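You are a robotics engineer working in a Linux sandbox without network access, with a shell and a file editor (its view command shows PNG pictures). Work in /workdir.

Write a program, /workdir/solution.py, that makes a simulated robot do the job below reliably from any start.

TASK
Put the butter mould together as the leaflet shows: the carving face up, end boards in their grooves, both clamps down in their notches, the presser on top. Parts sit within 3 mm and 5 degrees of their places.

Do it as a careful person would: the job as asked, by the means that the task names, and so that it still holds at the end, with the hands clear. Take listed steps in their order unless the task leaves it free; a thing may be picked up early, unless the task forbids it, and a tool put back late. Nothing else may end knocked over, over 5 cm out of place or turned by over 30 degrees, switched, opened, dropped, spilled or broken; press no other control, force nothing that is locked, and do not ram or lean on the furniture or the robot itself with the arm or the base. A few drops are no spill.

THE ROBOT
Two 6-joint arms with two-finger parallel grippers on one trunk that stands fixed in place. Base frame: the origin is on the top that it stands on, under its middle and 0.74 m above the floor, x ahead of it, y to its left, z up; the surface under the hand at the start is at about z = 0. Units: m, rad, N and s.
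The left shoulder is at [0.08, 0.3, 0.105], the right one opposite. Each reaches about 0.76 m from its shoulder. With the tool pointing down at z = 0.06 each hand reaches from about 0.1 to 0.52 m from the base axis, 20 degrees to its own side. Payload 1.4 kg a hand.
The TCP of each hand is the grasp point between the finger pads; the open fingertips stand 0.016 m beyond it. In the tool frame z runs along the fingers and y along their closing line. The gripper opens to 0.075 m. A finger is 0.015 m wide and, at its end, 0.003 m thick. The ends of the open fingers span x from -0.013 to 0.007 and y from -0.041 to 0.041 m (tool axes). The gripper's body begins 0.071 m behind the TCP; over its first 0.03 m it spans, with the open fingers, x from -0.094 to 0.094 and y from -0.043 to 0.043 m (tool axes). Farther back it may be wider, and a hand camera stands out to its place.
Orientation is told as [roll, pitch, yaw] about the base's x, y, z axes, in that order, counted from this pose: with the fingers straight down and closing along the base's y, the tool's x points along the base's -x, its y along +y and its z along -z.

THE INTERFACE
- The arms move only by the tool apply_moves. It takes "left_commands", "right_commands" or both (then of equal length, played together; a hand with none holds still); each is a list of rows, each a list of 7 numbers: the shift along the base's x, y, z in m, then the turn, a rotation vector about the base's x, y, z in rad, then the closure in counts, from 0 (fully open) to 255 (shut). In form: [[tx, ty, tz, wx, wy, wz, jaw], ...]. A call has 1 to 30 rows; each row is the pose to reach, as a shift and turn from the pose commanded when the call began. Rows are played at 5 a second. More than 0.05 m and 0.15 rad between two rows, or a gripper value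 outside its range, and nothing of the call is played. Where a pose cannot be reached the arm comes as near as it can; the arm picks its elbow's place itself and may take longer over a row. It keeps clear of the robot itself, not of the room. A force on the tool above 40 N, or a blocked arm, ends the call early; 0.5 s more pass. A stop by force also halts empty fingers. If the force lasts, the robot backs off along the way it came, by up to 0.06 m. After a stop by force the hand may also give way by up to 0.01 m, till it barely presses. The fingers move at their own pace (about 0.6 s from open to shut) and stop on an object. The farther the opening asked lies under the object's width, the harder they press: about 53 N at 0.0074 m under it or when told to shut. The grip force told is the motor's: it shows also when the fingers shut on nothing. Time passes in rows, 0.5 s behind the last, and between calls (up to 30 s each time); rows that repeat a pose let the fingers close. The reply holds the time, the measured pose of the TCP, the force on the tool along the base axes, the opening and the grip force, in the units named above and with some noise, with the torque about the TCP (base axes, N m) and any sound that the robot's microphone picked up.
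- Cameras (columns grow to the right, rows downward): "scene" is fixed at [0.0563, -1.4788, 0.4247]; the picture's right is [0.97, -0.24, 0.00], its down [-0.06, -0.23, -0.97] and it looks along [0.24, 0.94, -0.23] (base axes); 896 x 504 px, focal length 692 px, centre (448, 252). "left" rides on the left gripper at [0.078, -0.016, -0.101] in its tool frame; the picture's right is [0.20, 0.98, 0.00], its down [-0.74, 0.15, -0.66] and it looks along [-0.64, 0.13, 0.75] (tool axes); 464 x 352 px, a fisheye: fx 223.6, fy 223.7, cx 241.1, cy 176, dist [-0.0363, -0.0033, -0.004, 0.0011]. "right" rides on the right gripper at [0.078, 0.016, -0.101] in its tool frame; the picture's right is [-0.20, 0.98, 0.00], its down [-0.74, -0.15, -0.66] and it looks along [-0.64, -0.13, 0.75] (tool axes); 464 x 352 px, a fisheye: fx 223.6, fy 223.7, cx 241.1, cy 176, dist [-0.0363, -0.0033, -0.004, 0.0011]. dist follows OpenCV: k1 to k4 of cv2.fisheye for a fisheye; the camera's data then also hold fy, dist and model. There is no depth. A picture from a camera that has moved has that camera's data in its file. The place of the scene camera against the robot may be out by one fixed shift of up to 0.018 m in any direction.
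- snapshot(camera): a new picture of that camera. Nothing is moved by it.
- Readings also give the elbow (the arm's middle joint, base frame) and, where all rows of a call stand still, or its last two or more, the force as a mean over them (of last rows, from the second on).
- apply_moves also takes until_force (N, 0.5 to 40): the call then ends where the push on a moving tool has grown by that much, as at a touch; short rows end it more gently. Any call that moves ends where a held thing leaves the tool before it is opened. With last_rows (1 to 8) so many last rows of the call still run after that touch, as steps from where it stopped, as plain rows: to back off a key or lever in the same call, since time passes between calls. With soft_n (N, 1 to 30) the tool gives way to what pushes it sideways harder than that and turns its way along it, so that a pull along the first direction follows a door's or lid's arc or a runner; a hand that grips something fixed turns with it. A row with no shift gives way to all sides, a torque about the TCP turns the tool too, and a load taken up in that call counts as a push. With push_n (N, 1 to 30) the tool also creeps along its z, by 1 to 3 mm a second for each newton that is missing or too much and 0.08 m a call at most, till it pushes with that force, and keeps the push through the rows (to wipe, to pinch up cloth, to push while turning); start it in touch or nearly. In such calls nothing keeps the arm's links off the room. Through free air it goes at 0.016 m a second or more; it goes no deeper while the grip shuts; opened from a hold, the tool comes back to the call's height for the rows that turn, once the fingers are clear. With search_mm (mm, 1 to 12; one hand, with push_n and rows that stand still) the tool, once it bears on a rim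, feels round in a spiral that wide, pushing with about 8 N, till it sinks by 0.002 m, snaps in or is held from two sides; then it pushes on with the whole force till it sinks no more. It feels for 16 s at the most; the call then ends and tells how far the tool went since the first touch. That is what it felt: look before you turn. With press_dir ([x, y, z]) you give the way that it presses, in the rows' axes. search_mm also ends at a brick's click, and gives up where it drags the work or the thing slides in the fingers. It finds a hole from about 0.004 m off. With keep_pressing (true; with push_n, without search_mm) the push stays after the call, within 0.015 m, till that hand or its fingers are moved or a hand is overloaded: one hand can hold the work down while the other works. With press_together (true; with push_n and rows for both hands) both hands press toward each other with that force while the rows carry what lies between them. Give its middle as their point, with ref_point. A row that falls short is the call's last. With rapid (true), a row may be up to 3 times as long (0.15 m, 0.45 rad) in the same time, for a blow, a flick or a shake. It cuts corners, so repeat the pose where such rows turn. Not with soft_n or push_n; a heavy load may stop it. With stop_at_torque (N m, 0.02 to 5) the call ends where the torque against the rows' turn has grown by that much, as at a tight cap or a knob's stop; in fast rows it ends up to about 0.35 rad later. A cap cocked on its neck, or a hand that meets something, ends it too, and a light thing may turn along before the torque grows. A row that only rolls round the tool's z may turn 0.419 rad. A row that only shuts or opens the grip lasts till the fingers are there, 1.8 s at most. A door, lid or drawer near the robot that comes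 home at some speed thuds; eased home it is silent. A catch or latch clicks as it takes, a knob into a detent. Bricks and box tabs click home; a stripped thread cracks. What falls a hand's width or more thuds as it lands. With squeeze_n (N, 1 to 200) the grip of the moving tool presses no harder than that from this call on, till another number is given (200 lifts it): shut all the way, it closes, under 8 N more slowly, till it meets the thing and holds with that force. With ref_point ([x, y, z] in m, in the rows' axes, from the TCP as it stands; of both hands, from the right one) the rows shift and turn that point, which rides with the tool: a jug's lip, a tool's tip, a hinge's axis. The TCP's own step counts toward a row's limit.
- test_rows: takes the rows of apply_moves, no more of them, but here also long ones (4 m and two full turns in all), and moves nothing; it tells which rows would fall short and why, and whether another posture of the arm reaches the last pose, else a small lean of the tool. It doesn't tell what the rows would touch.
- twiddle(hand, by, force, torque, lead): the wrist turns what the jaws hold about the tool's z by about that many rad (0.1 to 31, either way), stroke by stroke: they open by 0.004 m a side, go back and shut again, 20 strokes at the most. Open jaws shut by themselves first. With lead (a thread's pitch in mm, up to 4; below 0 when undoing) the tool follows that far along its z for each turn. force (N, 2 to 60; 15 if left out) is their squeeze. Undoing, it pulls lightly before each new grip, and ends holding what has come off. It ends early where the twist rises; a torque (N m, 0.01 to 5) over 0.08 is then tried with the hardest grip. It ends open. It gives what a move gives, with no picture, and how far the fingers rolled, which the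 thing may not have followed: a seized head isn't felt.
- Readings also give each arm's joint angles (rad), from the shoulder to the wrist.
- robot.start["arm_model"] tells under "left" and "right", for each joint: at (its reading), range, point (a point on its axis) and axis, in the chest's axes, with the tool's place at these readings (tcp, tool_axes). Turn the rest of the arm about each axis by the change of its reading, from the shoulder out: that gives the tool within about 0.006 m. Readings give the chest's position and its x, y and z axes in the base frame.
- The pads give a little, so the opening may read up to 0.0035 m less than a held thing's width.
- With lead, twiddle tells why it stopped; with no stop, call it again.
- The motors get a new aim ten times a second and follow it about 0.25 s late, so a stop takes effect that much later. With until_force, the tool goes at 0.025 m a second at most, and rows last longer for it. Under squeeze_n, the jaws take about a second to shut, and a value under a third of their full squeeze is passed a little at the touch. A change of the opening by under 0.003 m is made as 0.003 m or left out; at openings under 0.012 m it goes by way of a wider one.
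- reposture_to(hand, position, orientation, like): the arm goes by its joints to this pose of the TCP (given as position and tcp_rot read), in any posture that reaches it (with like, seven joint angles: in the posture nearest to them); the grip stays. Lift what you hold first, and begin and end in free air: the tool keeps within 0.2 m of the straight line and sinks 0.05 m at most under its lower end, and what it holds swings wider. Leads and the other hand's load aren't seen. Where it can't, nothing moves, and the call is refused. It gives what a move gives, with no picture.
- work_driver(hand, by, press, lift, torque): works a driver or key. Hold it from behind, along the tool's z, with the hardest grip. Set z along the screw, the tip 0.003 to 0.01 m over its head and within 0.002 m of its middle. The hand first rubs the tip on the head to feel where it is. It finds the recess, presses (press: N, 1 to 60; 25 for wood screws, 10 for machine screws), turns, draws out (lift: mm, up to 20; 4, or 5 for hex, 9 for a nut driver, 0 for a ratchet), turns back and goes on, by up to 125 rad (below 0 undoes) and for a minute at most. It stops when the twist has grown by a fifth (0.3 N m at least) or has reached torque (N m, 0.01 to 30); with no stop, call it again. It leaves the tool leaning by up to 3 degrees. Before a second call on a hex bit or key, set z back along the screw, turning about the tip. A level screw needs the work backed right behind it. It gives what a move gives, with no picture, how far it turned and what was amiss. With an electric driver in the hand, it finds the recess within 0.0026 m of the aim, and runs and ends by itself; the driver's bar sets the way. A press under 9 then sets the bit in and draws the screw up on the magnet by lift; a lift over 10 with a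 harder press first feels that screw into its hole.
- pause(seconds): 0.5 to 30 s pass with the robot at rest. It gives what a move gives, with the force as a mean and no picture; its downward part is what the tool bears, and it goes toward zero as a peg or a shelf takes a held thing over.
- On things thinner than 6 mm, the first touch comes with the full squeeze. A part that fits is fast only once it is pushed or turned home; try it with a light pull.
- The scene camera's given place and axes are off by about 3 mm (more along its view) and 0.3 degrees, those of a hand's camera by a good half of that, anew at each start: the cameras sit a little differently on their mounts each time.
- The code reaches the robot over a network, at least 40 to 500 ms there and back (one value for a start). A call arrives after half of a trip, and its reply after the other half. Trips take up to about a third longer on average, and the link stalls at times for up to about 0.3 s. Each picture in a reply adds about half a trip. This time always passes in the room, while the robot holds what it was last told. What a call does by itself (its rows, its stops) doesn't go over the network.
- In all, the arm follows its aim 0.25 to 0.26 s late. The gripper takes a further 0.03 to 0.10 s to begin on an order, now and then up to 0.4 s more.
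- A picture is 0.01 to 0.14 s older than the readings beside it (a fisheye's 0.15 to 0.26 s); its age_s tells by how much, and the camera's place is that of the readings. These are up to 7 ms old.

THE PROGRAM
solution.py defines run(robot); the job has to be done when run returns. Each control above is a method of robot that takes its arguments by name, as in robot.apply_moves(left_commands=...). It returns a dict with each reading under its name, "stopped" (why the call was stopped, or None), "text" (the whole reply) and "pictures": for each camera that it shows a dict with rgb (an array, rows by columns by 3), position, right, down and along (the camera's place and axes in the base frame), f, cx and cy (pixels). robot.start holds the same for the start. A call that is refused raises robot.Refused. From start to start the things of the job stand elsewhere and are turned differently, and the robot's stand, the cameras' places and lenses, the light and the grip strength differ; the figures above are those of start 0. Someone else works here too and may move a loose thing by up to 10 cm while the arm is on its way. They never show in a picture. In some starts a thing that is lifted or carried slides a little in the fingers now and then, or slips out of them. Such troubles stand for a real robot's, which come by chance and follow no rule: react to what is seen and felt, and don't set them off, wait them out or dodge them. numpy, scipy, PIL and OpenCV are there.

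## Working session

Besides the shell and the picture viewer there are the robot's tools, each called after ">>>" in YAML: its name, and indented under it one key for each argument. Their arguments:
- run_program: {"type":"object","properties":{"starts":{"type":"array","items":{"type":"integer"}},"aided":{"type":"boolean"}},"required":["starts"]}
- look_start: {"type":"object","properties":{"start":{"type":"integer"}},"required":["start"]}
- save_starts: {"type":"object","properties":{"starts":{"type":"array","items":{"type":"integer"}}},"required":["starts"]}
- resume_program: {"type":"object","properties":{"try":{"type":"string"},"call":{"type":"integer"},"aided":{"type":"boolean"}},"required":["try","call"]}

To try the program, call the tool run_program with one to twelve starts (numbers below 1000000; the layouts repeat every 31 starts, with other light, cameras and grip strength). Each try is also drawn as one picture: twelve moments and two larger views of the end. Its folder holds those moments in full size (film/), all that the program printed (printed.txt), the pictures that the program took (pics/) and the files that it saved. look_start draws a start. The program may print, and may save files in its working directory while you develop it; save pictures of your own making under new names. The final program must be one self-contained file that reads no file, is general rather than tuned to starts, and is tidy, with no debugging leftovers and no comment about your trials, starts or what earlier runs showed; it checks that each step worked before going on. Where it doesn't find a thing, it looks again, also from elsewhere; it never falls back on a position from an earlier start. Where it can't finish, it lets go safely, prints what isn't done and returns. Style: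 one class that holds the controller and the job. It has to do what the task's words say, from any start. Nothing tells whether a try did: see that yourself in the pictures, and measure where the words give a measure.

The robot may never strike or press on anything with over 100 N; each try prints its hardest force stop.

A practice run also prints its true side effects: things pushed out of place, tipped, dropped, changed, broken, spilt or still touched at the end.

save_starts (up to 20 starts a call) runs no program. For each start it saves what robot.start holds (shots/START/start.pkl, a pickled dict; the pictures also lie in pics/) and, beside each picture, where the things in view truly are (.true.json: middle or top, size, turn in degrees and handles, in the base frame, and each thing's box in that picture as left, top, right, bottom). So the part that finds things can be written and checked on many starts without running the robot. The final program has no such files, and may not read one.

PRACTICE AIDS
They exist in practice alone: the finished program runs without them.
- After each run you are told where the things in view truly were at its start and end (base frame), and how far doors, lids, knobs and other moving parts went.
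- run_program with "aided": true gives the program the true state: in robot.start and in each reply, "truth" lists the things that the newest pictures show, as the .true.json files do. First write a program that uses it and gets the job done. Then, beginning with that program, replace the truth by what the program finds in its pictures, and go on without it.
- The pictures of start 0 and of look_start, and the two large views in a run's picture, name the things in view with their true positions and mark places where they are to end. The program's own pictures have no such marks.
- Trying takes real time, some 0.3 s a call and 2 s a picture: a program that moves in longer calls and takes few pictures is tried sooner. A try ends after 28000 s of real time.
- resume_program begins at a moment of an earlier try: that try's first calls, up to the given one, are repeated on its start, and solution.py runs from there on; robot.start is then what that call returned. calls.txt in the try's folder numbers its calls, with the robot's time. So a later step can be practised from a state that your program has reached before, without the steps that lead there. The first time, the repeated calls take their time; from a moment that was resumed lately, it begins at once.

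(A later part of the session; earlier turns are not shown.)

View /workdir/v/a.png

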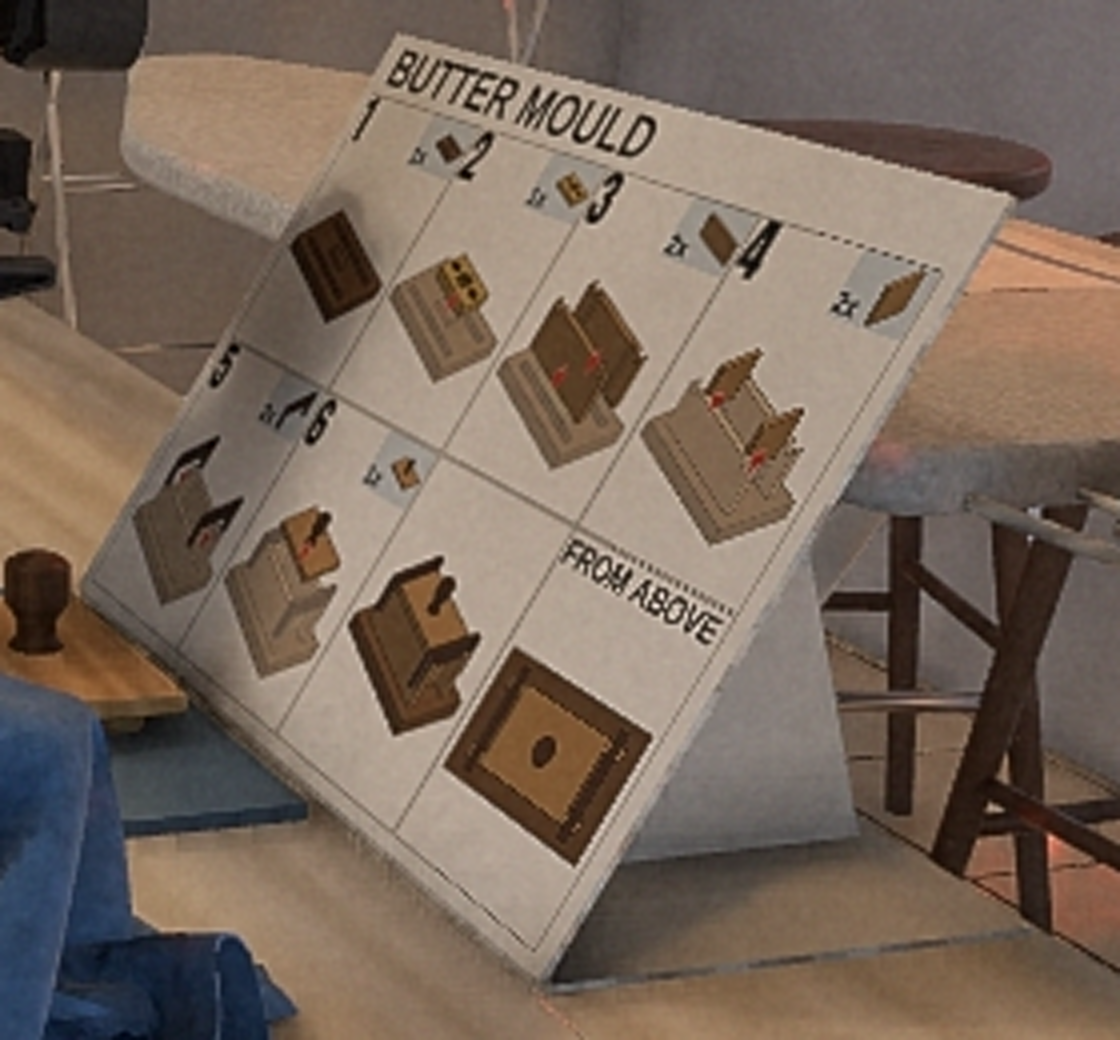

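View /workdir/v/b.png

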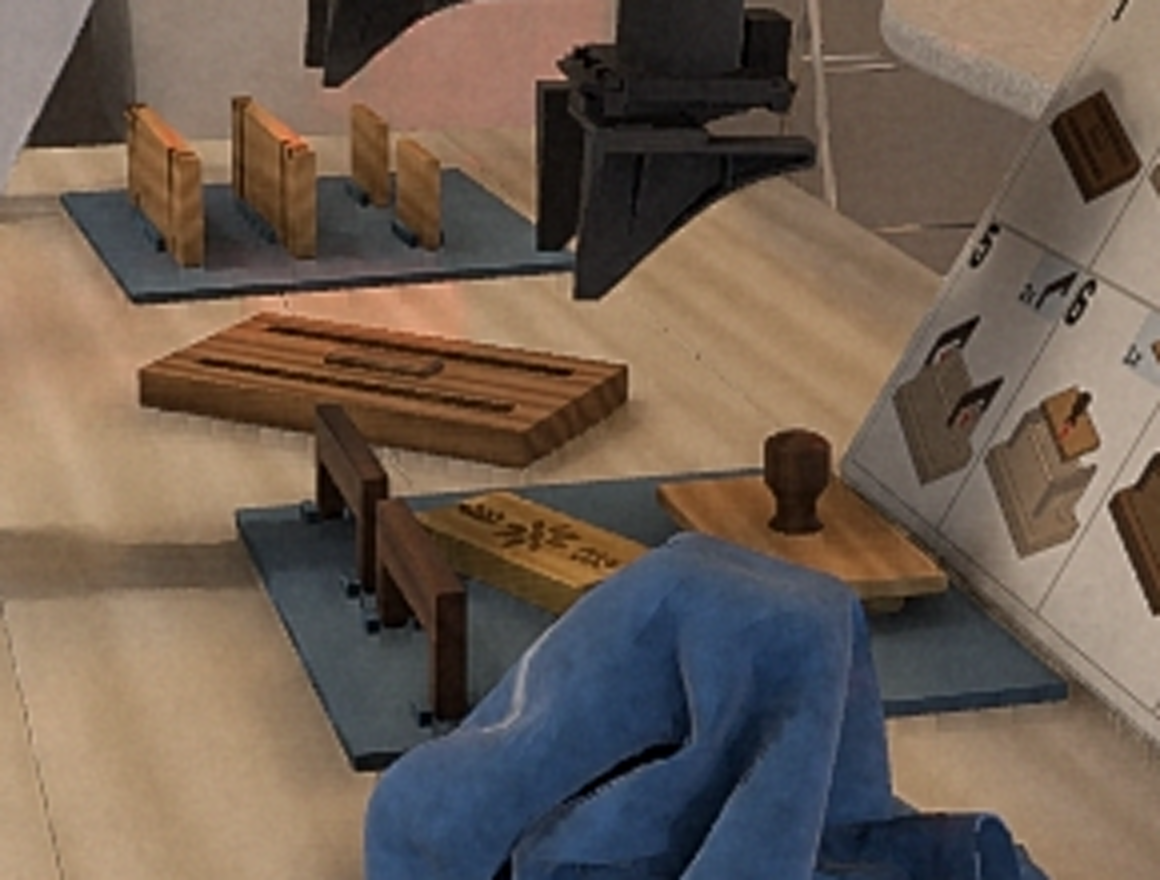

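View /workdir/v/c.png

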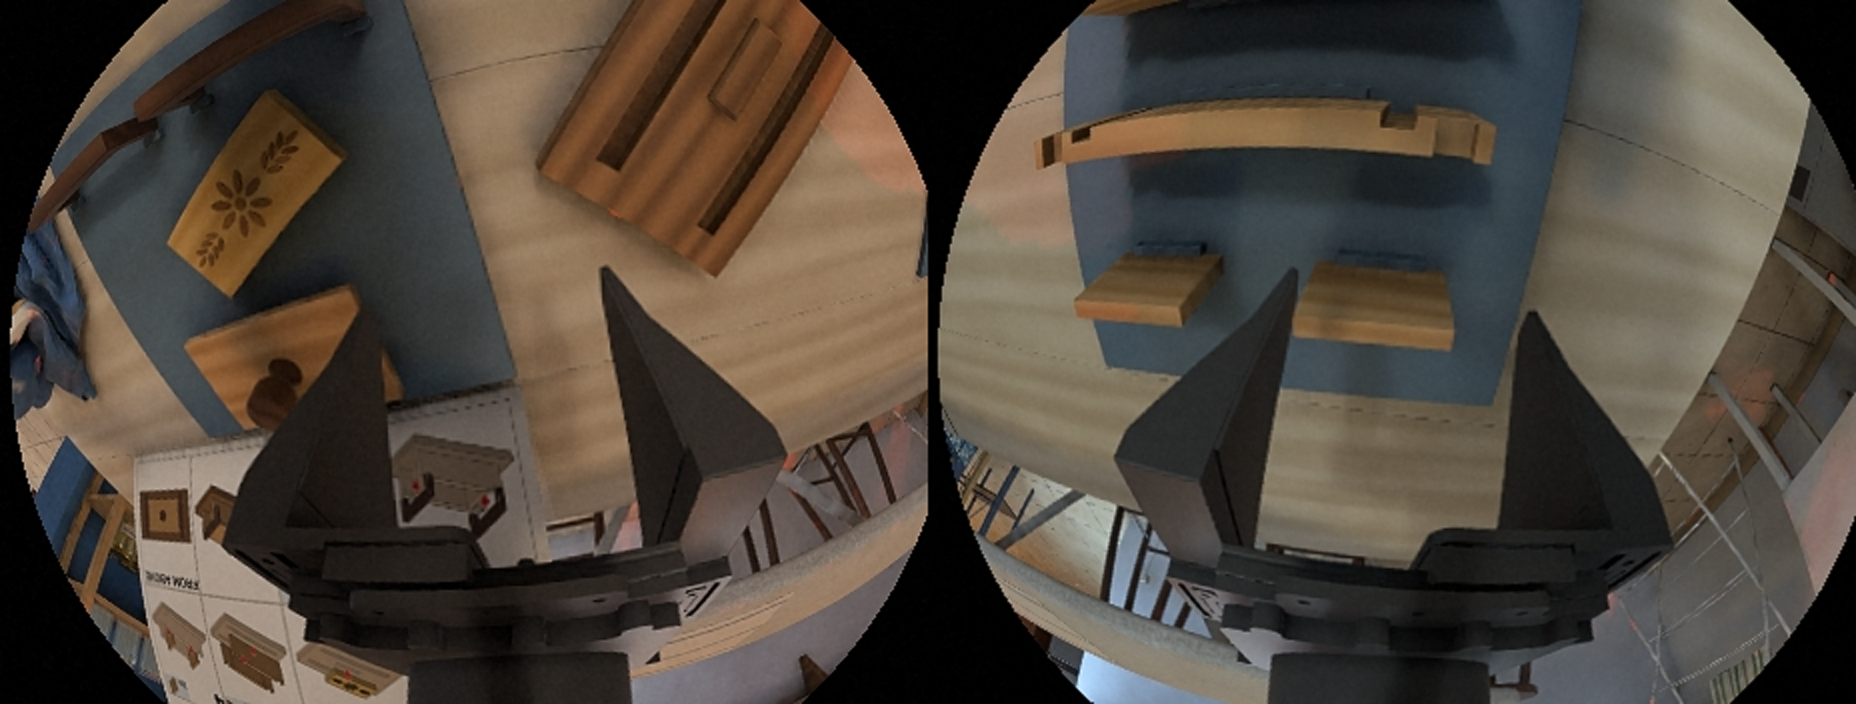

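```bash
cd /workdir; python3 -c "
import pickle,cv2,numpy as np,json
for s in range(31):
    t=json.load(open(f'shots/{s}/pics/000_scene.true.json'))['things']
    d=pickle.load(open(f'shots/{s}/start.pkl','rb'))
    def g(n): return [x for x in t if x['name']==n]
    def f(x): return '(%.3f %.3f %4.0f%s)'%(x['centre'][0],x['centre'][1],x['yaw'],' T%d'%x['tilt'] if x['tilt'] else '')
    known=['butter mould base','mould side board','mould presser board','carved print plate','butter presser','butter mould leaflet']
    print(s,*[n.split()[-1][:3]+''.join(f(x) for x in g(n)) for n in known],'L',d['left_position'][:2],'R',d['right_position'][:2],[ (x['name'],x['centre']) for x in t if x['name'] not in known+['grooved mould side','mould end board','mould clamp','small blue t-shirt']], len(t))
ims=[]
for s in range(31):
    d=pickle.load(open(f'shots/{s}/start.pkl','rb'))
    im=cv2.resize(d['pictures']['scene']['rgb'][...,::-1],(597,336),interpolation=cv2.INTER_AREA).copy()
    cv2.putText(im,str(s),(5,25),0,0.9,(0,255,255),2); ims.append(im)
ims+= [np.zeros_like(ims[0])]*5
for k in range(3):
    cv2.imwrite(f'v/all{k}.png',np.vstack([np.hstack(ims[k*12+r*3:k*12+r*3+3]) for r in range(4)]))
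"
```

```text
0 bas(0.343 -0.142  -41) boa(0.374 0.222  -87) boa(0.380 -0.435  -90) pla(0.352 -0.409  -64) pre(0.458 -0.435  -90) lea(0.627 -0.510  -90) L [0.398, 0.2959] R [0.398, -0.2957] [] 13
1 bas(0.320 -0.152   64) boa(0.395 0.205 -101) boa(0.380 -0.435  -90) pla(0.341 -0.356   95) pre(0.382 -0.511 -179) lea(0.627 -0.510  -90) L [0.3985, 0.2962] R [0.3975, -0.2961] [] 13
2 bas(0.271 -0.089  -21) boa(0.358 0.279  -64) boa(0.330 -0.435  -90) pla(0.305 -0.435  -90) pre(0.408 -0.435  -90) lea(0.577 -0.510  -90) L [0.3967, 0.2962] R [0.2152, -0.513] [] 13
3 bas(0.304 -0.128 -131) boa(0.349 0.250  -85) boa(0.330 -0.485  -90) pla(0.306 -0.534  110) pre(0.394 -0.336    7 T12) lea(0.577 -0.560  -90) L [0.3969, 0.2953] R [0.3968, -0.296] [] 12
4 bas(0.321 0.279    4) boa(0.408 0.524  -86) boa(0.380 -0.135  -90) pla(0.370 -0.250  177) pre(0.426 -0.062 -102) lea(0.627 -0.210  -90) L [0.1879, 0.6292] R [0.3973, -0.2954] [('stoneware vinegar cruet', [0.37, -0.289, -0.313])] 14
5 bas(0.253 -0.099  156) boa(0.366 0.250  -69) boa(0.330 -0.385  -90) pla(0.302 -0.429 -111) pre(0.408 -0.385  -90) lea(0.577 -0.460  -90) L [0.3975, 0.2958] R [0.3972, -0.296] [] 13
6 bas(0.186 -0.106  130) boa(0.296 0.260  -82) boa(0.280 -0.435  -90) pla(0.316 -0.318  170) pre(0.308 -0.511    2) lea(0.535 -0.525  -90) L [0.3981, 0.2959] R [0.3974, -0.2959] [('linen napkin', [0.831, -0.212, 0.14])] 14
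7 bas(0.248 -0.098  159) boa(0.320 0.244  -78) boa(0.280 -0.485  -90) pla(0.313 -0.344   73 T7) pre(0.358 -0.485  -90) lea(0.534 -0.551  -90) L [0.3968, 0.2956] R [0.3986, -0.2959] [('linen napkin', [0.831, -0.262, 0.14])] 13
8 bas(0.240 -0.055  174) boa(0.388 0.250  -81) boa(0.380 -0.335  -90) pla(0.334 -0.424   91) pre(0.458 -0.335  -90) lea(0.633 -0.393  -90) L [0.3973, 0.2957] R [0.3966, -0.296] [] 13
9 bas(0.306 0.240   70) boa(0.410 0.583  -78) boa(0.380 -0.135  -90) pla(0.355 -0.135  -90) pre(0.458 -0.135  -90) lea(0.631 -0.221  -90) L [0.1877, 0.628] R [0.3974, -0.2965] [] 13
10 bas(0.247 0.219   28) boa(0.365 0.543  -94) boa(0.330 -0.185  -90) pla(0.322 -0.051   20) pre(0.408 -0.185  -90) lea(0.577 -0.260  -90) L [0.1875, 0.6284] R [0.3976, -0.2966] [] 13
11 bas(0.252 -0.078  162) boa(0.307 0.284  -65) boa(0.280 -0.435  -90) pla(0.316 -0.508  128) pre(0.278 -0.293 -149 T9) lea(0.527 -0.510  -90) L [0.3952, 0.2963] R [0.401, -0.2953] [('linen napkin', [0.831, -0.212, 0.14])] 14
12 bas(0.300 -0.163  -97) boa(0.404 0.247  -92) boa(0.380 -0.435  -90) pla(0.355 -0.435  -90) pre(0.458 -0.435  -90) lea(0.627 -0.510  -90) L [0.3972, 0.295] R [0.3945, -0.2953] [] 13
13 bas(0.178 -0.096   61) boa(0.341 0.282  -72) boa(0.330 -0.435  -90) pla(0.304 -0.394   68) pre(0.408 -0.435  -90) lea(0.577 -0.510  -90) L [0.3971, 0.2957] R [0.3971, -0.2961] [] 13
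14 bas(0.306 -0.131   79) boa(0.398 0.249 -103) boa(0.380 -0.435  -90) pla(0.366 -0.351  165) pre(0.461 -0.513   84) lea(0.627 -0.510  -90) L [0.3965, 0.2957] R [0.3981, -0.2955] [] 13
15 bas(0.308 0.221  -25) boa(0.411 0.499  -91) boa(0.377 -0.239  -91) pla(0.375 -0.120  173) pre(0.419 -0.273  147) lea(0.627 -0.310  -90) L [0.2201, 0.6164] R [0.3987, -0.2957] [] 13
16 bas(0.290 -0.111  -21) boa(0.352 0.237  -92) boa(0.330 -0.485  -90) pla(0.339 -0.345 -132 T7) pre(0.408 -0.485  -90) lea(0.579 -0.551  -90) L [0.3979, 0.2958] R [0.3989, -0.296] [] 12
17 bas(0.308 -0.151  -33) boa(0.378 0.220 -119) boa(0.380 -0.435  -90) pla(0.355 -0.435  -90) pre(0.453 -0.501   75) lea(0.627 -0.510  -90) L [0.3968, 0.2961] R [0.1911, -0.5278] [] 13
18 bas(0.304 -0.138 -128) boa(0.416 0.242 -110) boa(0.380 -0.435  -90) pla(0.362 -0.509   93) pre(0.458 -0.435  -90) lea(0.627 -0.510  -90) L [0.3969, 0.2963] R [0.2055, -0.5188] [] 13
19 bas(0.194 -0.079  -42) boa(0.279 0.265  -89) boa(0.280 -0.435  -90) pla(0.253 -0.287  123 T6) pre(0.367 -0.422   95) lea(0.527 -0.510  -90) L [0.3973, 0.2959] R [0.3974, -0.2958] [('linen napkin', [0.831, -0.212, 0.14])] 14
20 bas(0.351 0.195  -14) boa(0.398 0.492 -104) boa(0.380 -0.135  -90) pla(0.355 -0.135  -90) pre(0.458 -0.135  -90) lea(0.627 -0.210  -90) L [0.173, 0.5351] R [0.398, -0.2961] [('stoneware vinegar cruet', [0.37, -0.289, -0.313])] 14
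21 bas(0.329 -0.117   57) boa(0.401 0.245  -85) boa(0.380 -0.435  -90) pla(0.461 -0.296    6 T14) pre(0.458 -0.435  -90) lea(0.631 -0.486  -91) L [0.3981, 0.2958] R [0.2119, -0.5159] [] 13
22 bas(0.238 -0.189   59) boa(0.307 0.210  -93) boa(0.280 -0.485  -90) pla(0.255 -0.485  -90) pre(0.358 -0.485  -90) lea(0.527 -0.560  -90) L [0.3976, 0.2964] R [0.159, -0.5387] [] 13
23 bas(0.308 -0.140  115) boa(0.393 0.250 -118) boa(0.380 -0.435  -90) pla(0.368 -0.430   83) pre(0.458 -0.435  -90) lea(0.627 -0.510  -90) L [0.3972, 0.2962] R [0.3995, -0.2963] [] 13
24 bas(0.307 -0.082  171) boa(0.404 0.272  -61) boa(0.380 -0.335  -90) pla(0.347 -0.258  117) pre(0.428 -0.401  -94) lea(0.627 -0.410  -90) L [0.396, 0.2959] R [0.397, -0.2965] [] 13
25 bas(0.294 -0.072  180) boa(0.388 0.312  -93) boa(0.380 -0.335  -90) pla(0.355 -0.335  -90) pre(0.458 -0.335  -90) lea(0.631 -0.417  -90) L [0.397, 0.2954] R [0.3981, -0.296] [] 13
26 bas(0.314 0.218   -5) boa(0.423 0.491  -92) boa(0.380 -0.135  -90) pla(0.434 -0.064  -17) pre(0.451 -0.215   78) lea(0.630 -0.238  -91) L [0.2071, 0.6214] R [0.3978, -0.2958] [] 13
27 bas(0.252 -0.084 -170) boa(0.317 0.216 -112) boa(0.280 -0.435  -90) pla(0.249 -0.366 -101) pre(0.358 -0.435  -90) lea(0.527 -0.510  -90) L [0.3975, 0.2961] R [0.3971, -0.2958] [('linen napkin', [0.831, -0.212, 0.14])] 14
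28 bas(0.274 -0.084  156) boa(0.347 0.212  -94) boa(0.330 -0.485  -90) pla(0.319 -0.577   85) pre(0.408 -0.485  -90) lea(0.584 -0.556  -91) L [0.3958, 0.2958] R [0.398, -0.2959] [] 12
29 bas(0.349 0.251 -121) boa(0.394 0.567 -107) boa(0.380 -0.135  -90) pla(0.350 -0.059   84) pre(0.454 -0.073  104) lea(0.627 -0.210  -90) L [0.1873, 0.6284] R [0.3977, -0.2962] [] 13
30 bas(0.296 0.294 -103) boa(0.402 0.599  -81) boa(0.380 -0.135  -90) pla(0.355 -0.204 -110) pre(0.458 -0.135  -90) lea(0.631 -0.224  -91) L [0.1599, 0.5413] R [0.397, -0.2956] [('stoneware vinegar cruet', [0.37, -0.289, -0.313])] 14
```

View /workdir/v/all0.png

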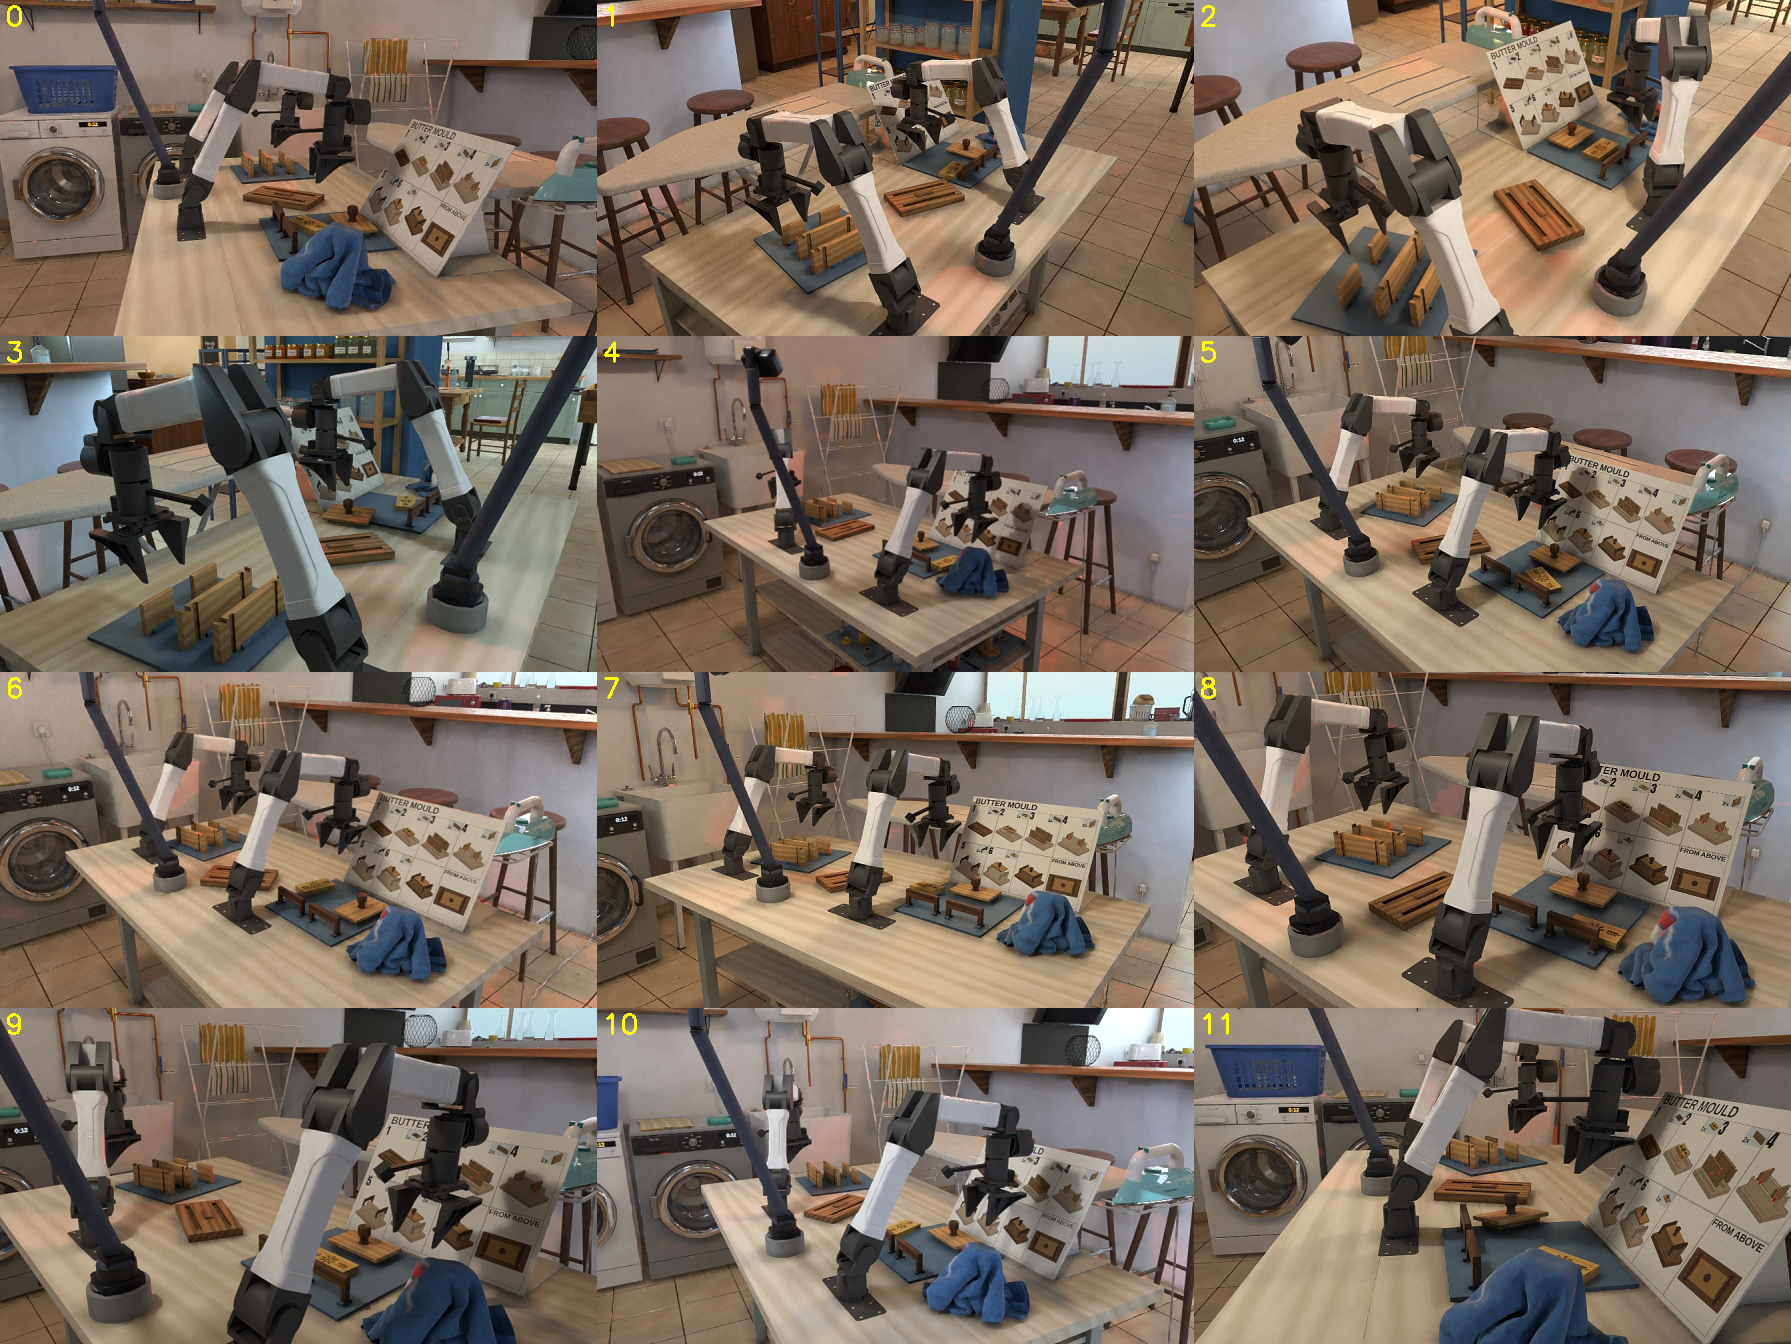

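```bash
cd /workdir; cat > solution.py <<'E'
import numpy as np, time, os, sys
def run(robot):
    print(os.getcwd(), os.listdir('.'), sys.version, os.cpu_count())
    print([m for m in dir(robot) if not m.startswith('_')])
    print(robot.start.get('truth'))
    def show(tag,r,h='right'):
        print(tag, r['t'], r[h+'_position'], r[h+'_tcp_rot'], r[h+'_force'], r['stopped'], list(r.get('pictures',{})))
    r=robot.apply_moves(right_commands=[[0,0,0.02,0,0,0,0],[0,0,0.04,0,0,0,0]])
    print(r['text']); print(r.keys())
    show('up',r)
    r=robot.pause(seconds=1); show('pause',r); print(r['text'])
    for ax in range(3):
        for d in [0.001]*8+[-0.001]*8:
            row=[0]*7; row[ax]=d
            r=robot.apply_moves(right_commands=[row]); show('ax%d %+.3f'%(ax,d),r)
    r=robot.snapshot(camera='right'); print(r.keys(), r['text'])
    r=robot.test_rows(right_commands=[[0.3,0,0,0,0,0,0]]); print(r)
    r=robot.reposture_to(hand='right',position=[0.33,-0.2,0.13],orientation=[0,0,0.5]); print(r['text'])
    r=robot.pause(seconds=1); show('pause',r)
    r=robot.snapshot(camera='right')
E
python3 -c "import mujoco" ; python3 -c "import torch"; python3 -c "import numba"; python3 -c "import matplotlib"; which gcc g++
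```

```text
Traceback (most recent call last):
  File "<string>", line 1, in <module>
    import torch
ModuleNotFoundError: No module named 'torch'
Traceback (most recent call last):
  File "<string>", line 1, in <module>
    import numba
ModuleNotFoundError: No module named 'numba'
Traceback (most recent call last):
  File "<string>", line 1, in <module>
    import matplotlib
ModuleNotFoundError: No module named 'matplotlib'
which: no gcc in (/usr/local/sbin:/usr/local/bin:/usr/sbin:/usr/bin:/sbin:/bin)
which: no g++ in (/usr/local/sbin:/usr/local/bin:/usr/sbin:/usr/bin:/sbin:/bin)
```

>>> run_program:
  starts: [0]
  aided: true

```text
start 0: the program ran to its end; ended at 43 s after 55 calls; force stops 0; side effects: none; picture: runs/003_start0/film.png
truly, at the start (base frame, m): butter mould base middle [0.343, -0.142, 0.014], turned -41.0 degrees; grooved mould side middle [0.279, 0.217, 0.042], turned 93.0 degrees; mould end board middle [0.426, 0.283, 0.037], turned -87.0 degrees; mould clamp middle [0.28, -0.369, 0.034], turned -90.0 degrees; grooved mould side middle [0.349, 0.221, 0.042], turned 93.0 degrees; mould end board middle [0.432, 0.168, 0.037], turned -87.0 degrees; mould clamp middle [0.28, -0.501, 0.034], turned -90.0 degrees; carved print plate middle [0.352, -0.409, 0.016], turned -64.0 degrees; butter presser middle [0.458, -0.435, 0.038], turned -90.0 degrees; mould side board middle [0.374, 0.222, 0.009], turned -87.0 degrees; mould presser board middle [0.38, -0.435, 0.008], turned -90.0 degrees; butter mould leaflet middle [0.627, -0.51, 0.133], turned -90.0 degrees; small blue t-shirt middle [0.325, -0.695, 0.035], its own corners (two of the hem, then the upper outer ends) [[0.258, -0.695, 0.002], [0.313, -0.692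, 0.002], [0.359, -0.79, 0.001], [0.271, -0.618, 0.001]], the middle of its top edge [0.43, -0.707, 0.004], 21% lying open
truly, at the end (base frame, m): butter mould base middle [0.343, -0.142, 0.014], turned -41.0 degrees; grooved mould side middle [0.279, 0.217, 0.042], turned 93.0 degrees; mould end board middle [0.426, 0.283, 0.037], turned -87.0 degrees; mould clamp middle [0.28, -0.369, 0.034], turned -90.0 degrees; grooved mould side middle [0.349, 0.221, 0.042], turned 93.0 degrees; mould end board middle [0.432, 0.168, 0.037], turned -87.0 degrees; mould clamp middle [0.28, -0.501, 0.034], turned -90.0 degrees; carved print plate middle [0.352, -0.409, 0.016], turned -64.0 degrees; butter presser middle [0.458, -0.435, 0.038], turned -90.0 degrees; mould side board middle [0.374, 0.222, 0.009], turned -87.0 degrees; mould presser board middle [0.38, -0.435, 0.008], turned -90.0 degrees; butter mould leaflet middle [0.627, -0.51, 0.133], turned -90.0 degrees
'tilt': 0, 'foot_top_z': [0.008, 0.066]}, {'name': 'mould clamp', 'centre': [0.28, -0.369, 0.034], 'size': [0.105, 0.012, 0.052], 'yaw': -90.0, 'tilt': 0, 'foot_top_z': [0.008, 0.06]}, {'name': 'grooved mould side', 'centre': [0.349, 0.221, 0.042], 'size': [0.18, 0.013, 0.068], 'yaw': 93.0, 'tilt': 0, 'foot_top_z': [0.008, 0.076]}, {'name': 'mould end board', 'centre': [0.432, 0.168, 0.037], 'size': [0.065, 0.01, 0.058], 'yaw': -87.0, 'tilt': 0, 'foot_top_z': [0.008, 0.066]}, {'name': 'mould clamp', 'centre': [0.28, -0.501, 0.034], 'size': [0.105, 0.012, 0.052], 'yaw': -90.0, 'tilt': 0, 'foot_top_z': [0.008, 0.06]}, {'name': 'carved print plate', 'centre': [0.352, -0.409, 0.016], 'size': [0.109, 0.055, 0.016], 'yaw': -64.0, 'tilt': 0, 'foot_top_z': [0.008, 0.024]}, {'name': 'butter presser', 'centre': [0.458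, -0.435, 0.038], 'size': [0.132, 0.082, 0.06], 'yaw': -90.0, 'tilt': 0, 'foot_top_z': [0.008, 0.068]}, {'name': 'mould side board', 'centre': [0.374, 0.222, 0.009], 'size': [0.27, 0.28, 0.017], 'yaw': -87.0, 'tilt': 0, 'foot_top_z': [0.0, 0.017]}, {'name': 'mould presser board', 'centre': [0.38, -0.435, 0.008], 'size': [0.27, 0.28, 0.015], 'yaw': -90.0, 'tilt': 0, 'foot_top_z': [0.0, 0.015]}, {'name': 'butter mould leaflet', 'centre': [0.627, -0.51, 0.133], 'size': [0.42, 0.193, 0.265], 'yaw': -90.0, 'tilt': 0, 'foot_top_z': [0.0, 0.265]}, {'name': 'small blue t-shirt', 'centre': [0.325, -0.695, 0.035], 'corners': [[0.288, -0.599, 0.007], [0.221, -0.682, 0.011], [0.36, -0.804, 0.005], [0.444, -0.72, 0.002]], 'top_z': 0.124, 'own_corners': [[0.258, -0.695, 0.002], [0.313, -0.692, 0.002], [0.359, -0.79, 0.001], [0.271, -0.618, 0.001]], 'lies_open': 0.21, 'neck': [0.43, -0.707, 0.004]}], 'pictures': {}}
t: 41.7
left_position: [0.398, 0.2958, 0.1045]
left_tcp_rot: [-0.007, 0.011, 0.002]
left_force: [1.8, -0.5, 1.2]
left_wrist_torque: [-0.01, 0.0, -0.01]
left_width: 0.075
left_grip_force: 0.0
left_joint angles: [0.009, 0.44, 0.0, 1.37, 1.344, 1.564, 0.009]
left_elbow: [0.1919, 0.2989, 0.344]
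right_position: [0.331, -0.1992, 0.1284]
right_tcp_rot: [0.009, 0.005, 0.491]
right_force: [6.0, 2.4, 2.2]
right_wrist_torque: [0.01, 0.07, 0.0]
right_width: 0.075
right_grip_force: 0.2
right_joint angles: [0.37, 0.237, 0.0, 1.546, 1.363, 1.564, -0.12]
right_elbow: [0.137, -0.27, 0.3619]
chest position: [0.0001, 0.0, 0.1049]
chest axes: [[1.0, 0.0, 0.0], [0.0, 1.0, 0.0], [0.0, 0.0, 1.0]]
pause 43.3 [0.3302, -0.1991, 0.1283] [0.009, 0.007, 0.494] [2.0, 0.3, 0.0] None []
```

```bash
cd /workdir; ls runs runs/003_start0 runs/003_start0/*/ | head -60; cut -c1-400 runs/003_start0/printed.txt | head -120; head -5 runs/003_start0/calls.txt
```

```text
runs:
003_start0

runs/003_start0:
calls.txt
film
film.png
pics
printed.txt
solution.py

runs/003_start0/film/:
00_0s.png
01_6s.png
02_6s.png
03_11s.png
04_17s.png
05_22s.png
06_22s.png
07_28s.png
08_33s.png
09_39s.png
10_39s.png
11_43s.png

runs/003_start0/pics/:
000_left.json
000_left.png
000_right.json
000_right.png
000_scene.json
000_scene.png
058_right.json
058_right.png
062_right.json
062_right.png
/workdir/runs/003_start0 ['.link', 'solution.py', 'printed.txt', 'pics'] 3.13.15 (main, Aug  5 2026, 12:25:43) [GCC 15.3.0] 2
['Refused', 'start']
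[{'name': 'butter mould base', 'centre': [0.343, -0.142, 0.014], 'size': [0.22, 0.124, 0.028], 'yaw': -41.0, 'tilt': 0, 'foot_top_z': [0.0, 0.028]}, {'name': 'grooved mould side', 'centre': [0.279, 0.217, 0.042], 'size': [0.18, 0.013, 0.068], 'yaw': 93.0, 'tilt': 0, 'foot_top_z': [0.008, 0.076]}, {'name': 'mould end board', 'centre': [0.426, 0.283, 0.037], 'size': [0.065, 0.01, 0.058], 'yaw': -87.
t: 1.0
left_position: [0.3981, 0.2956, 0.1044]
left_tcp_rot: [-0.007, 0.011, 0.0]
left_force: [-0.6, -0.6, 0.1]
left_wrist_torque: [0.01, 0.0, 0.03]
left_width: 0.075
left_grip_force: 0.1
left_joint angles: [0.009, 0.44, 0.0, 1.37, 1.344, 1.564, 0.009]
left_elbow: [0.1929, 0.2991, 0.3441]
right_position: [0.3965, -0.2959, 0.1473]
right_tcp_rot: [0.007, 0.019, 0.002]
right_force: [-5.1, 0.6, -1.9]
right_wrist_torque: [0.02, -0.02, 0.02]
right_width: 0.075
right_grip_force: 0.1
right_joint angles: [0.009, 0.459, 0.0, 1.173, 1.531, 1.564, 0.007]
right_elbow: [0.1969, -0.2989, 0.3418]
right hand out of reach, approached as far as the arm can: row 2 (row 2: joint 4 at its end (1 is at the shoulder); short by 0.015 m and 0.0 rad)
right joints allow a turn about the tool's z of: [2.094, -2.094]
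chest position: [0.0001, 0.0, 0.1049]
chest axes: [[1.0, 0.0, 0.0], [0.0, 1.0, 0.0], [0.0, 0.0, 1.0]]
dict_keys(['stopped', 'text', 't', 'left_position', 'left_tcp_rot', 'left_force', 'left_wrist_torque', 'left_width', 'left_grip_force', 'left_joint angles', 'left_elbow', 'right_position', 'right_tcp_rot', 'right_force', 'right_wrist_torque', 'right_width', 'right_grip_force', 'right_joint angles', 'right_elbow', 'right hand out of reach, approached as far as the arm can', "right joints allow a tu
up 1.0 [0.3965, -0.2959, 0.1473] [0.007, 0.019, 0.002] [-5.1, 0.6, -1.9] None []
pause 2.6 [0.3966, -0.2959, 0.1474] [0.007, 0.019, 0.002] [-4.4, 1.2, -1.8] None []
t: 2.6
left_position: [0.3981, 0.2956, 0.1044]
left_tcp_rot: [-0.007, 0.011, 0.0]
left_force: [0.4, 0.0, 0.4]
left_mean force: [0.04, -0.3, 0.0]
left_wrist_torque: [0.03, 0.01, 0.01]
left_width: 0.075
left_grip_force: 0.0
left_joint angles: [0.009, 0.44, 0.0, 1.37, 1.344, 1.564, 0.009]
left_elbow: [0.1929, 0.2991, 0.3441]
right_position: [0.3966, -0.2959, 0.1474]
right_tcp_rot: [0.007, 0.019, 0.002]
right_force: [-4.4, 1.2, -1.8]
right_mean force: [-4.72, 0.01, -2.08]
right_wrist_torque: [-0.02, -0.03, 0.01]
right_width: 0.075
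right_grip_force: 0.0
right_joint angles: [0.009, 0.459, 0.0, 1.171, 1.531, 1.564, 0.007]
right_elbow: [0.1969, -0.2989, 0.3418]
chest position: [0.0001, 0.0, 0.1049]
chest axes: [[1.0, 0.0, 0.0], [0.0, 1.0, 0.0], [0.0, 0.0, 1.0]]
ax0 +0.001 3.4 [0.3976, -0.2959, 0.1467] [0.007, 0.021, 0.002] [-0.3, 0.1, 0.1] None []
ax0 +0.001 4.2 [0.3979, -0.2956, 0.1468] [0.007, 0.019, 0.002] [-6.3, -1.1, -2.8] None []
ax0 +0.001 4.9 [0.3981, -0.2954, 0.1463] [0.007, 0.021, 0.002] [-4.6, -0.8, -2.2] None []
ax0 +0.001 5.7 [0.3999, -0.2959, 0.1466] [0.007, 0.018, 0.002] [-4.0, -0.6, -2.4] None []
ax0 +0.001 6.5 [0.4003, -0.2961, 0.1463] [0.007, 0.019, 0.002] [-4.3, 0.5, -2.3] None []
ax0 +0.001 7.3 [0.4021, -0.2955, 0.1457] [0.007, 0.016, 0.002] [-2.9, -1.1, -1.9] None []
ax0 +0.001 8.1 [0.4024, -0.2957, 0.1459] [0.007, 0.016, 0.002] [-3.6, 0.8, -1.7] None []
ax0 +0.001 8.9 [0.4025, -0.2957, 0.1459] [0.007, 0.016, 0.002] [-4.4, 0.0, -1.9] None []
ax0 -0.001 9.7 [0.4027, -0.2956, 0.1457] [0.007, 0.016, 0.002] [-0.9, -0.1, 0.6] None []
ax0 -0.001 10.4 [0.4027, -0.2956, 0.1457] [0.007, 0.016, 0.002] [-1.2, -0.4, 0.2] None []
ax0 -0.001 11.2 [0.4018, -0.2961, 0.1448] [0.007, 0.019, 0.0] [1.6, -0.3, 2.0] None []
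ax0 -0.001 12.0 [0.3995, -0.2961, 0.1411] [0.005, 0.03, 0.0] [4.0, 0.5, 1.8] None []
ax0 -0.001 12.8 [0.399, -0.2956, 0.1405] [0.005, 0.032, 0.002] [5.3, -0.7, 1.9] None []
ax0 -0.001 13.6 [0.3986, -0.2961, 0.1415] [0.005, 0.03, 0.0] [0.8, 0.2, 0.3] None []
ax0 -0.001 14.4 [0.3982, -0.2959, 0.1416] [0.005, 0.03, 0.0] [4.8, -0.1, 1.6] None []
ax0 -0.001 15.2 [0.3968, -0.2957, 0.142] [0.007, 0.03, 0.002] [4.8, 0.2, 1.3] None []
ax1 +0.001 15.9 [0.3961, -0.2953, 0.1412] [0.007, 0.03, 0.002] [4.3, 0.3, 2.2] None []
ax1 +0.001 16.7 [0.396, -0.2948, 0.1412] [0.007, 0.03, 0.004] [5.4, -0.5, 1.8] None []
ax1 +0.001 17.5 [0.396, -0.2941, 0.1415] [0.007, 0.03, 0.004] [4.4, 0.0, 0.5] None []
ax1 +0.001 18.3 [0.396, -0.2937, 0.1414] [0.007, 0.03, 0.002] [3.3, -0.3, 1.0] None []
ax1 +0.001 19.1 [0.3959, -0.2924, 0.1413] [0.007, 0.03, 0.004] [2.9, -0.2, 0.6] None []
ax1 +0.001 19.9 [0.3962, -0.2908, 0.1414] [0.007, 0.03, 0.004] [5.2, -0.5, 0.3] None []
ax1 +0.001 20.7 [0.3965, -0.2908, 0.1412] [0.007, 0.028, 0.004] [2.5, -1.5, 0.9] None []
ax1 +0.001 21.5 [0.3965, -0.2891, 0.1415] [0.007, 0.028, 0.004] [4.2, -0.1, 1.8] None []
ax1 -0.001 22.3 [0.3961, -0.2896, 0.1411] [0.007, 0.03, 0.004] [5.5, -0.1, 1.5] None []
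ax1 -0.001 23.1 [0.3955, -0.2904, 0.1415] [0.006, 0.03, 0.002] [4.0, -0.4, 1.7] None []
ax1 -0.001 23.8 [0.3955, -0.2904, 0.1414] [0.006, 0.03, 0.002] [3.8, -0.1, 2.5] None []
ax1 -0.001 24.6 [0.3958, -0.2908, 0.1413] [0.006, 0.028, 0.0] [4.3, -0.3, 1.4] None []
ax1 -0.001 25.4 [0.3957, -0.2913, 0.1413] [0.006, 0.028, 0.0] [1.5, 0.5, 0.2] None []
ax1 -0.001 26.2 [0.3956, -0.2918, 0.1412] [0.006, 0.03, 0.0] [-0.2, 0.1, -1.3] None []
ax1 -0.001 27.1 [0.3959, -0.2925, 0.1412] [0.006, 0.028, 0.0] [0.9, 0.7, 0.3] None []
ax1 -0.001 27.9 [0.3959, -0.2938, 0.1412] [0.006, 0.028, 0.0] [1.7, 0.2, 0.1] None []
ax2 +0.001 28.6 [0.3957, -0.2943, 0.1413] [0.006, 0.028, 0.0] [-0.3, 1.4, -1.4] None []
ax2 +0.001 29.4 [0.3969, -0.2947, 0.1447] [0.005, 0.023, 0.0] [-2.0, 0.1, -2.4] None []
ax2 +0.001 30.2 [0.397, -0.295, 0.1448] [0.005, 0.021, 0.0] [-0.4, 1.2, -0.5] None []
ax2 +0.001 31.0 [0.3958, -0.2954, 0.1448] [0.005, 0.024, 0.0] [-2.8, 0.5, -1.4] None []
ax2 +0.001 31.8 [0.3958, -0.295, 0.146] [0.005, 0.024, 0.0] [-5.3, 0.0, -4.2] None []
ax2 +0.001 32.6 [0.3957, -0.2951, 0.1467] [0.005, 0.024, 0.0] [-0.8, 0.5, -0.4] None []
ax2 +0.001 33.4 [0.3957, -0.2951, 0.1467] [0.005, 0.024, 0.0] [-0.4, 0.4, -1.3] None []
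ax2 +0.001 34.2 [0.3949, -0.2949, 0.147] [0.005, 0.028, 0.001] [-1.7, 1.1, -2.0] None []
ax2 -0.001 34.9 [0.395, -0.2947, 0.147] [0.005, 0.028, 0.001] [-2.1, -0.2, -2.3] None []
ax2 -0.001 35.7 [0.3952, -0.2946, 0.147] [0.005, 0.027, 0.0] [0.1, -0.2, -0.9] None []
ax2 -0.001 36.5 [0.3956, -0.2951, 0.147] [0.005, 0.024, 0.0] [1.3, 0.0, -0.4] None []
ax2 -0.001 37.3 [0.3959, -0.2948, 0.1461] [0.007, 0.025, 0.0] [4.0, 0.1, 1.1] None []
ax2 -0.001 38.1 [0.3959, -0.2949, 0.1453] [0.007, 0.025, 0.0] [3.3, 0.3, 1.6] None []
ax2 -0.001 38.9 [0.3958, -0.2952, 0.1443] [0.005, 0.026, 0.0] [3.5, 0.4, 1.7] None []
ax2 -0.001 39.7 [0.3958, -0.2952, 0.1443] [0.005, 0.026, 0.0] [2.3, -0.5, 1.9] None []
ax2 -0.001 40.5 [0.3961, -0.2947, 0.1433] [0.007, 0.026, 0.0] [3.3, -0.2, 1.7] None []
dict_keys(['stopped', 'text', 'taken', 'truth', 'pictures']) taken
{'stopped': None, 'text': 'right hand would fall short: row 1 (row 1: joint 4 at its end (1 is at the shoulder); short by 0.287 m and 0.0 rad; no clear posture reaches the last pose from here)', 'right hand would fall short': 'row 1 (row 1: joint 4 at its end (1 is at the shoulder); short by 0.287 m and 0.0 rad; no clear posture reaches the last pose from here)', 'truth': [{'name': 'butter mould b
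t: 41.7
left_position: [0.398, 0.2958, 0.1045]
left_tcp_rot: [-0.007, 0.011, 0.002]
left_force: [1.8, -0.5, 1.2]
left_wrist_torque: [-0.01, 0.0, -0.01]
left_width: 0.075
left_grip_force: 0.0
left_joint angles: [0.009, 0.44, 0.0, 1.37, 1.344, 1.564, 0.009]
left_elbow: [0.1919, 0.2989, 0.344]
right_position: [0.331, -0.1992, 0.1284]
right_tcp_rot: [0.009, 0.005, 0.491]
right_force: [6.0, 2.4, 2.2]
right_wrist_torque: [0.01, 0.07, 0.0]
right_width: 0.075
right_grip_force: 0.2
right_joint angles: [0.37, 0.237, 0.0, 1.546, 1.363, 1.564, -0.12]
right_elbow: [0.137, -0.27, 0.3619]
chest position: [0.0001, 0.0, 0.1049]
chest axes: [[1.0, 0.0, 0.0], [0.0, 1.0, 0.0], [0.0, 0.0, 1.0]]
pause 43.3 [0.3302, -0.1991, 0.1283] [0.009, 0.007, 0.494] [2.0, 0.3, 0.0] None []
1 1.0 s apply_moves
2 2.6 s pause
3 3.4 s apply_moves
4 4.2 s apply_moves
5 4.9 s apply_moves
```

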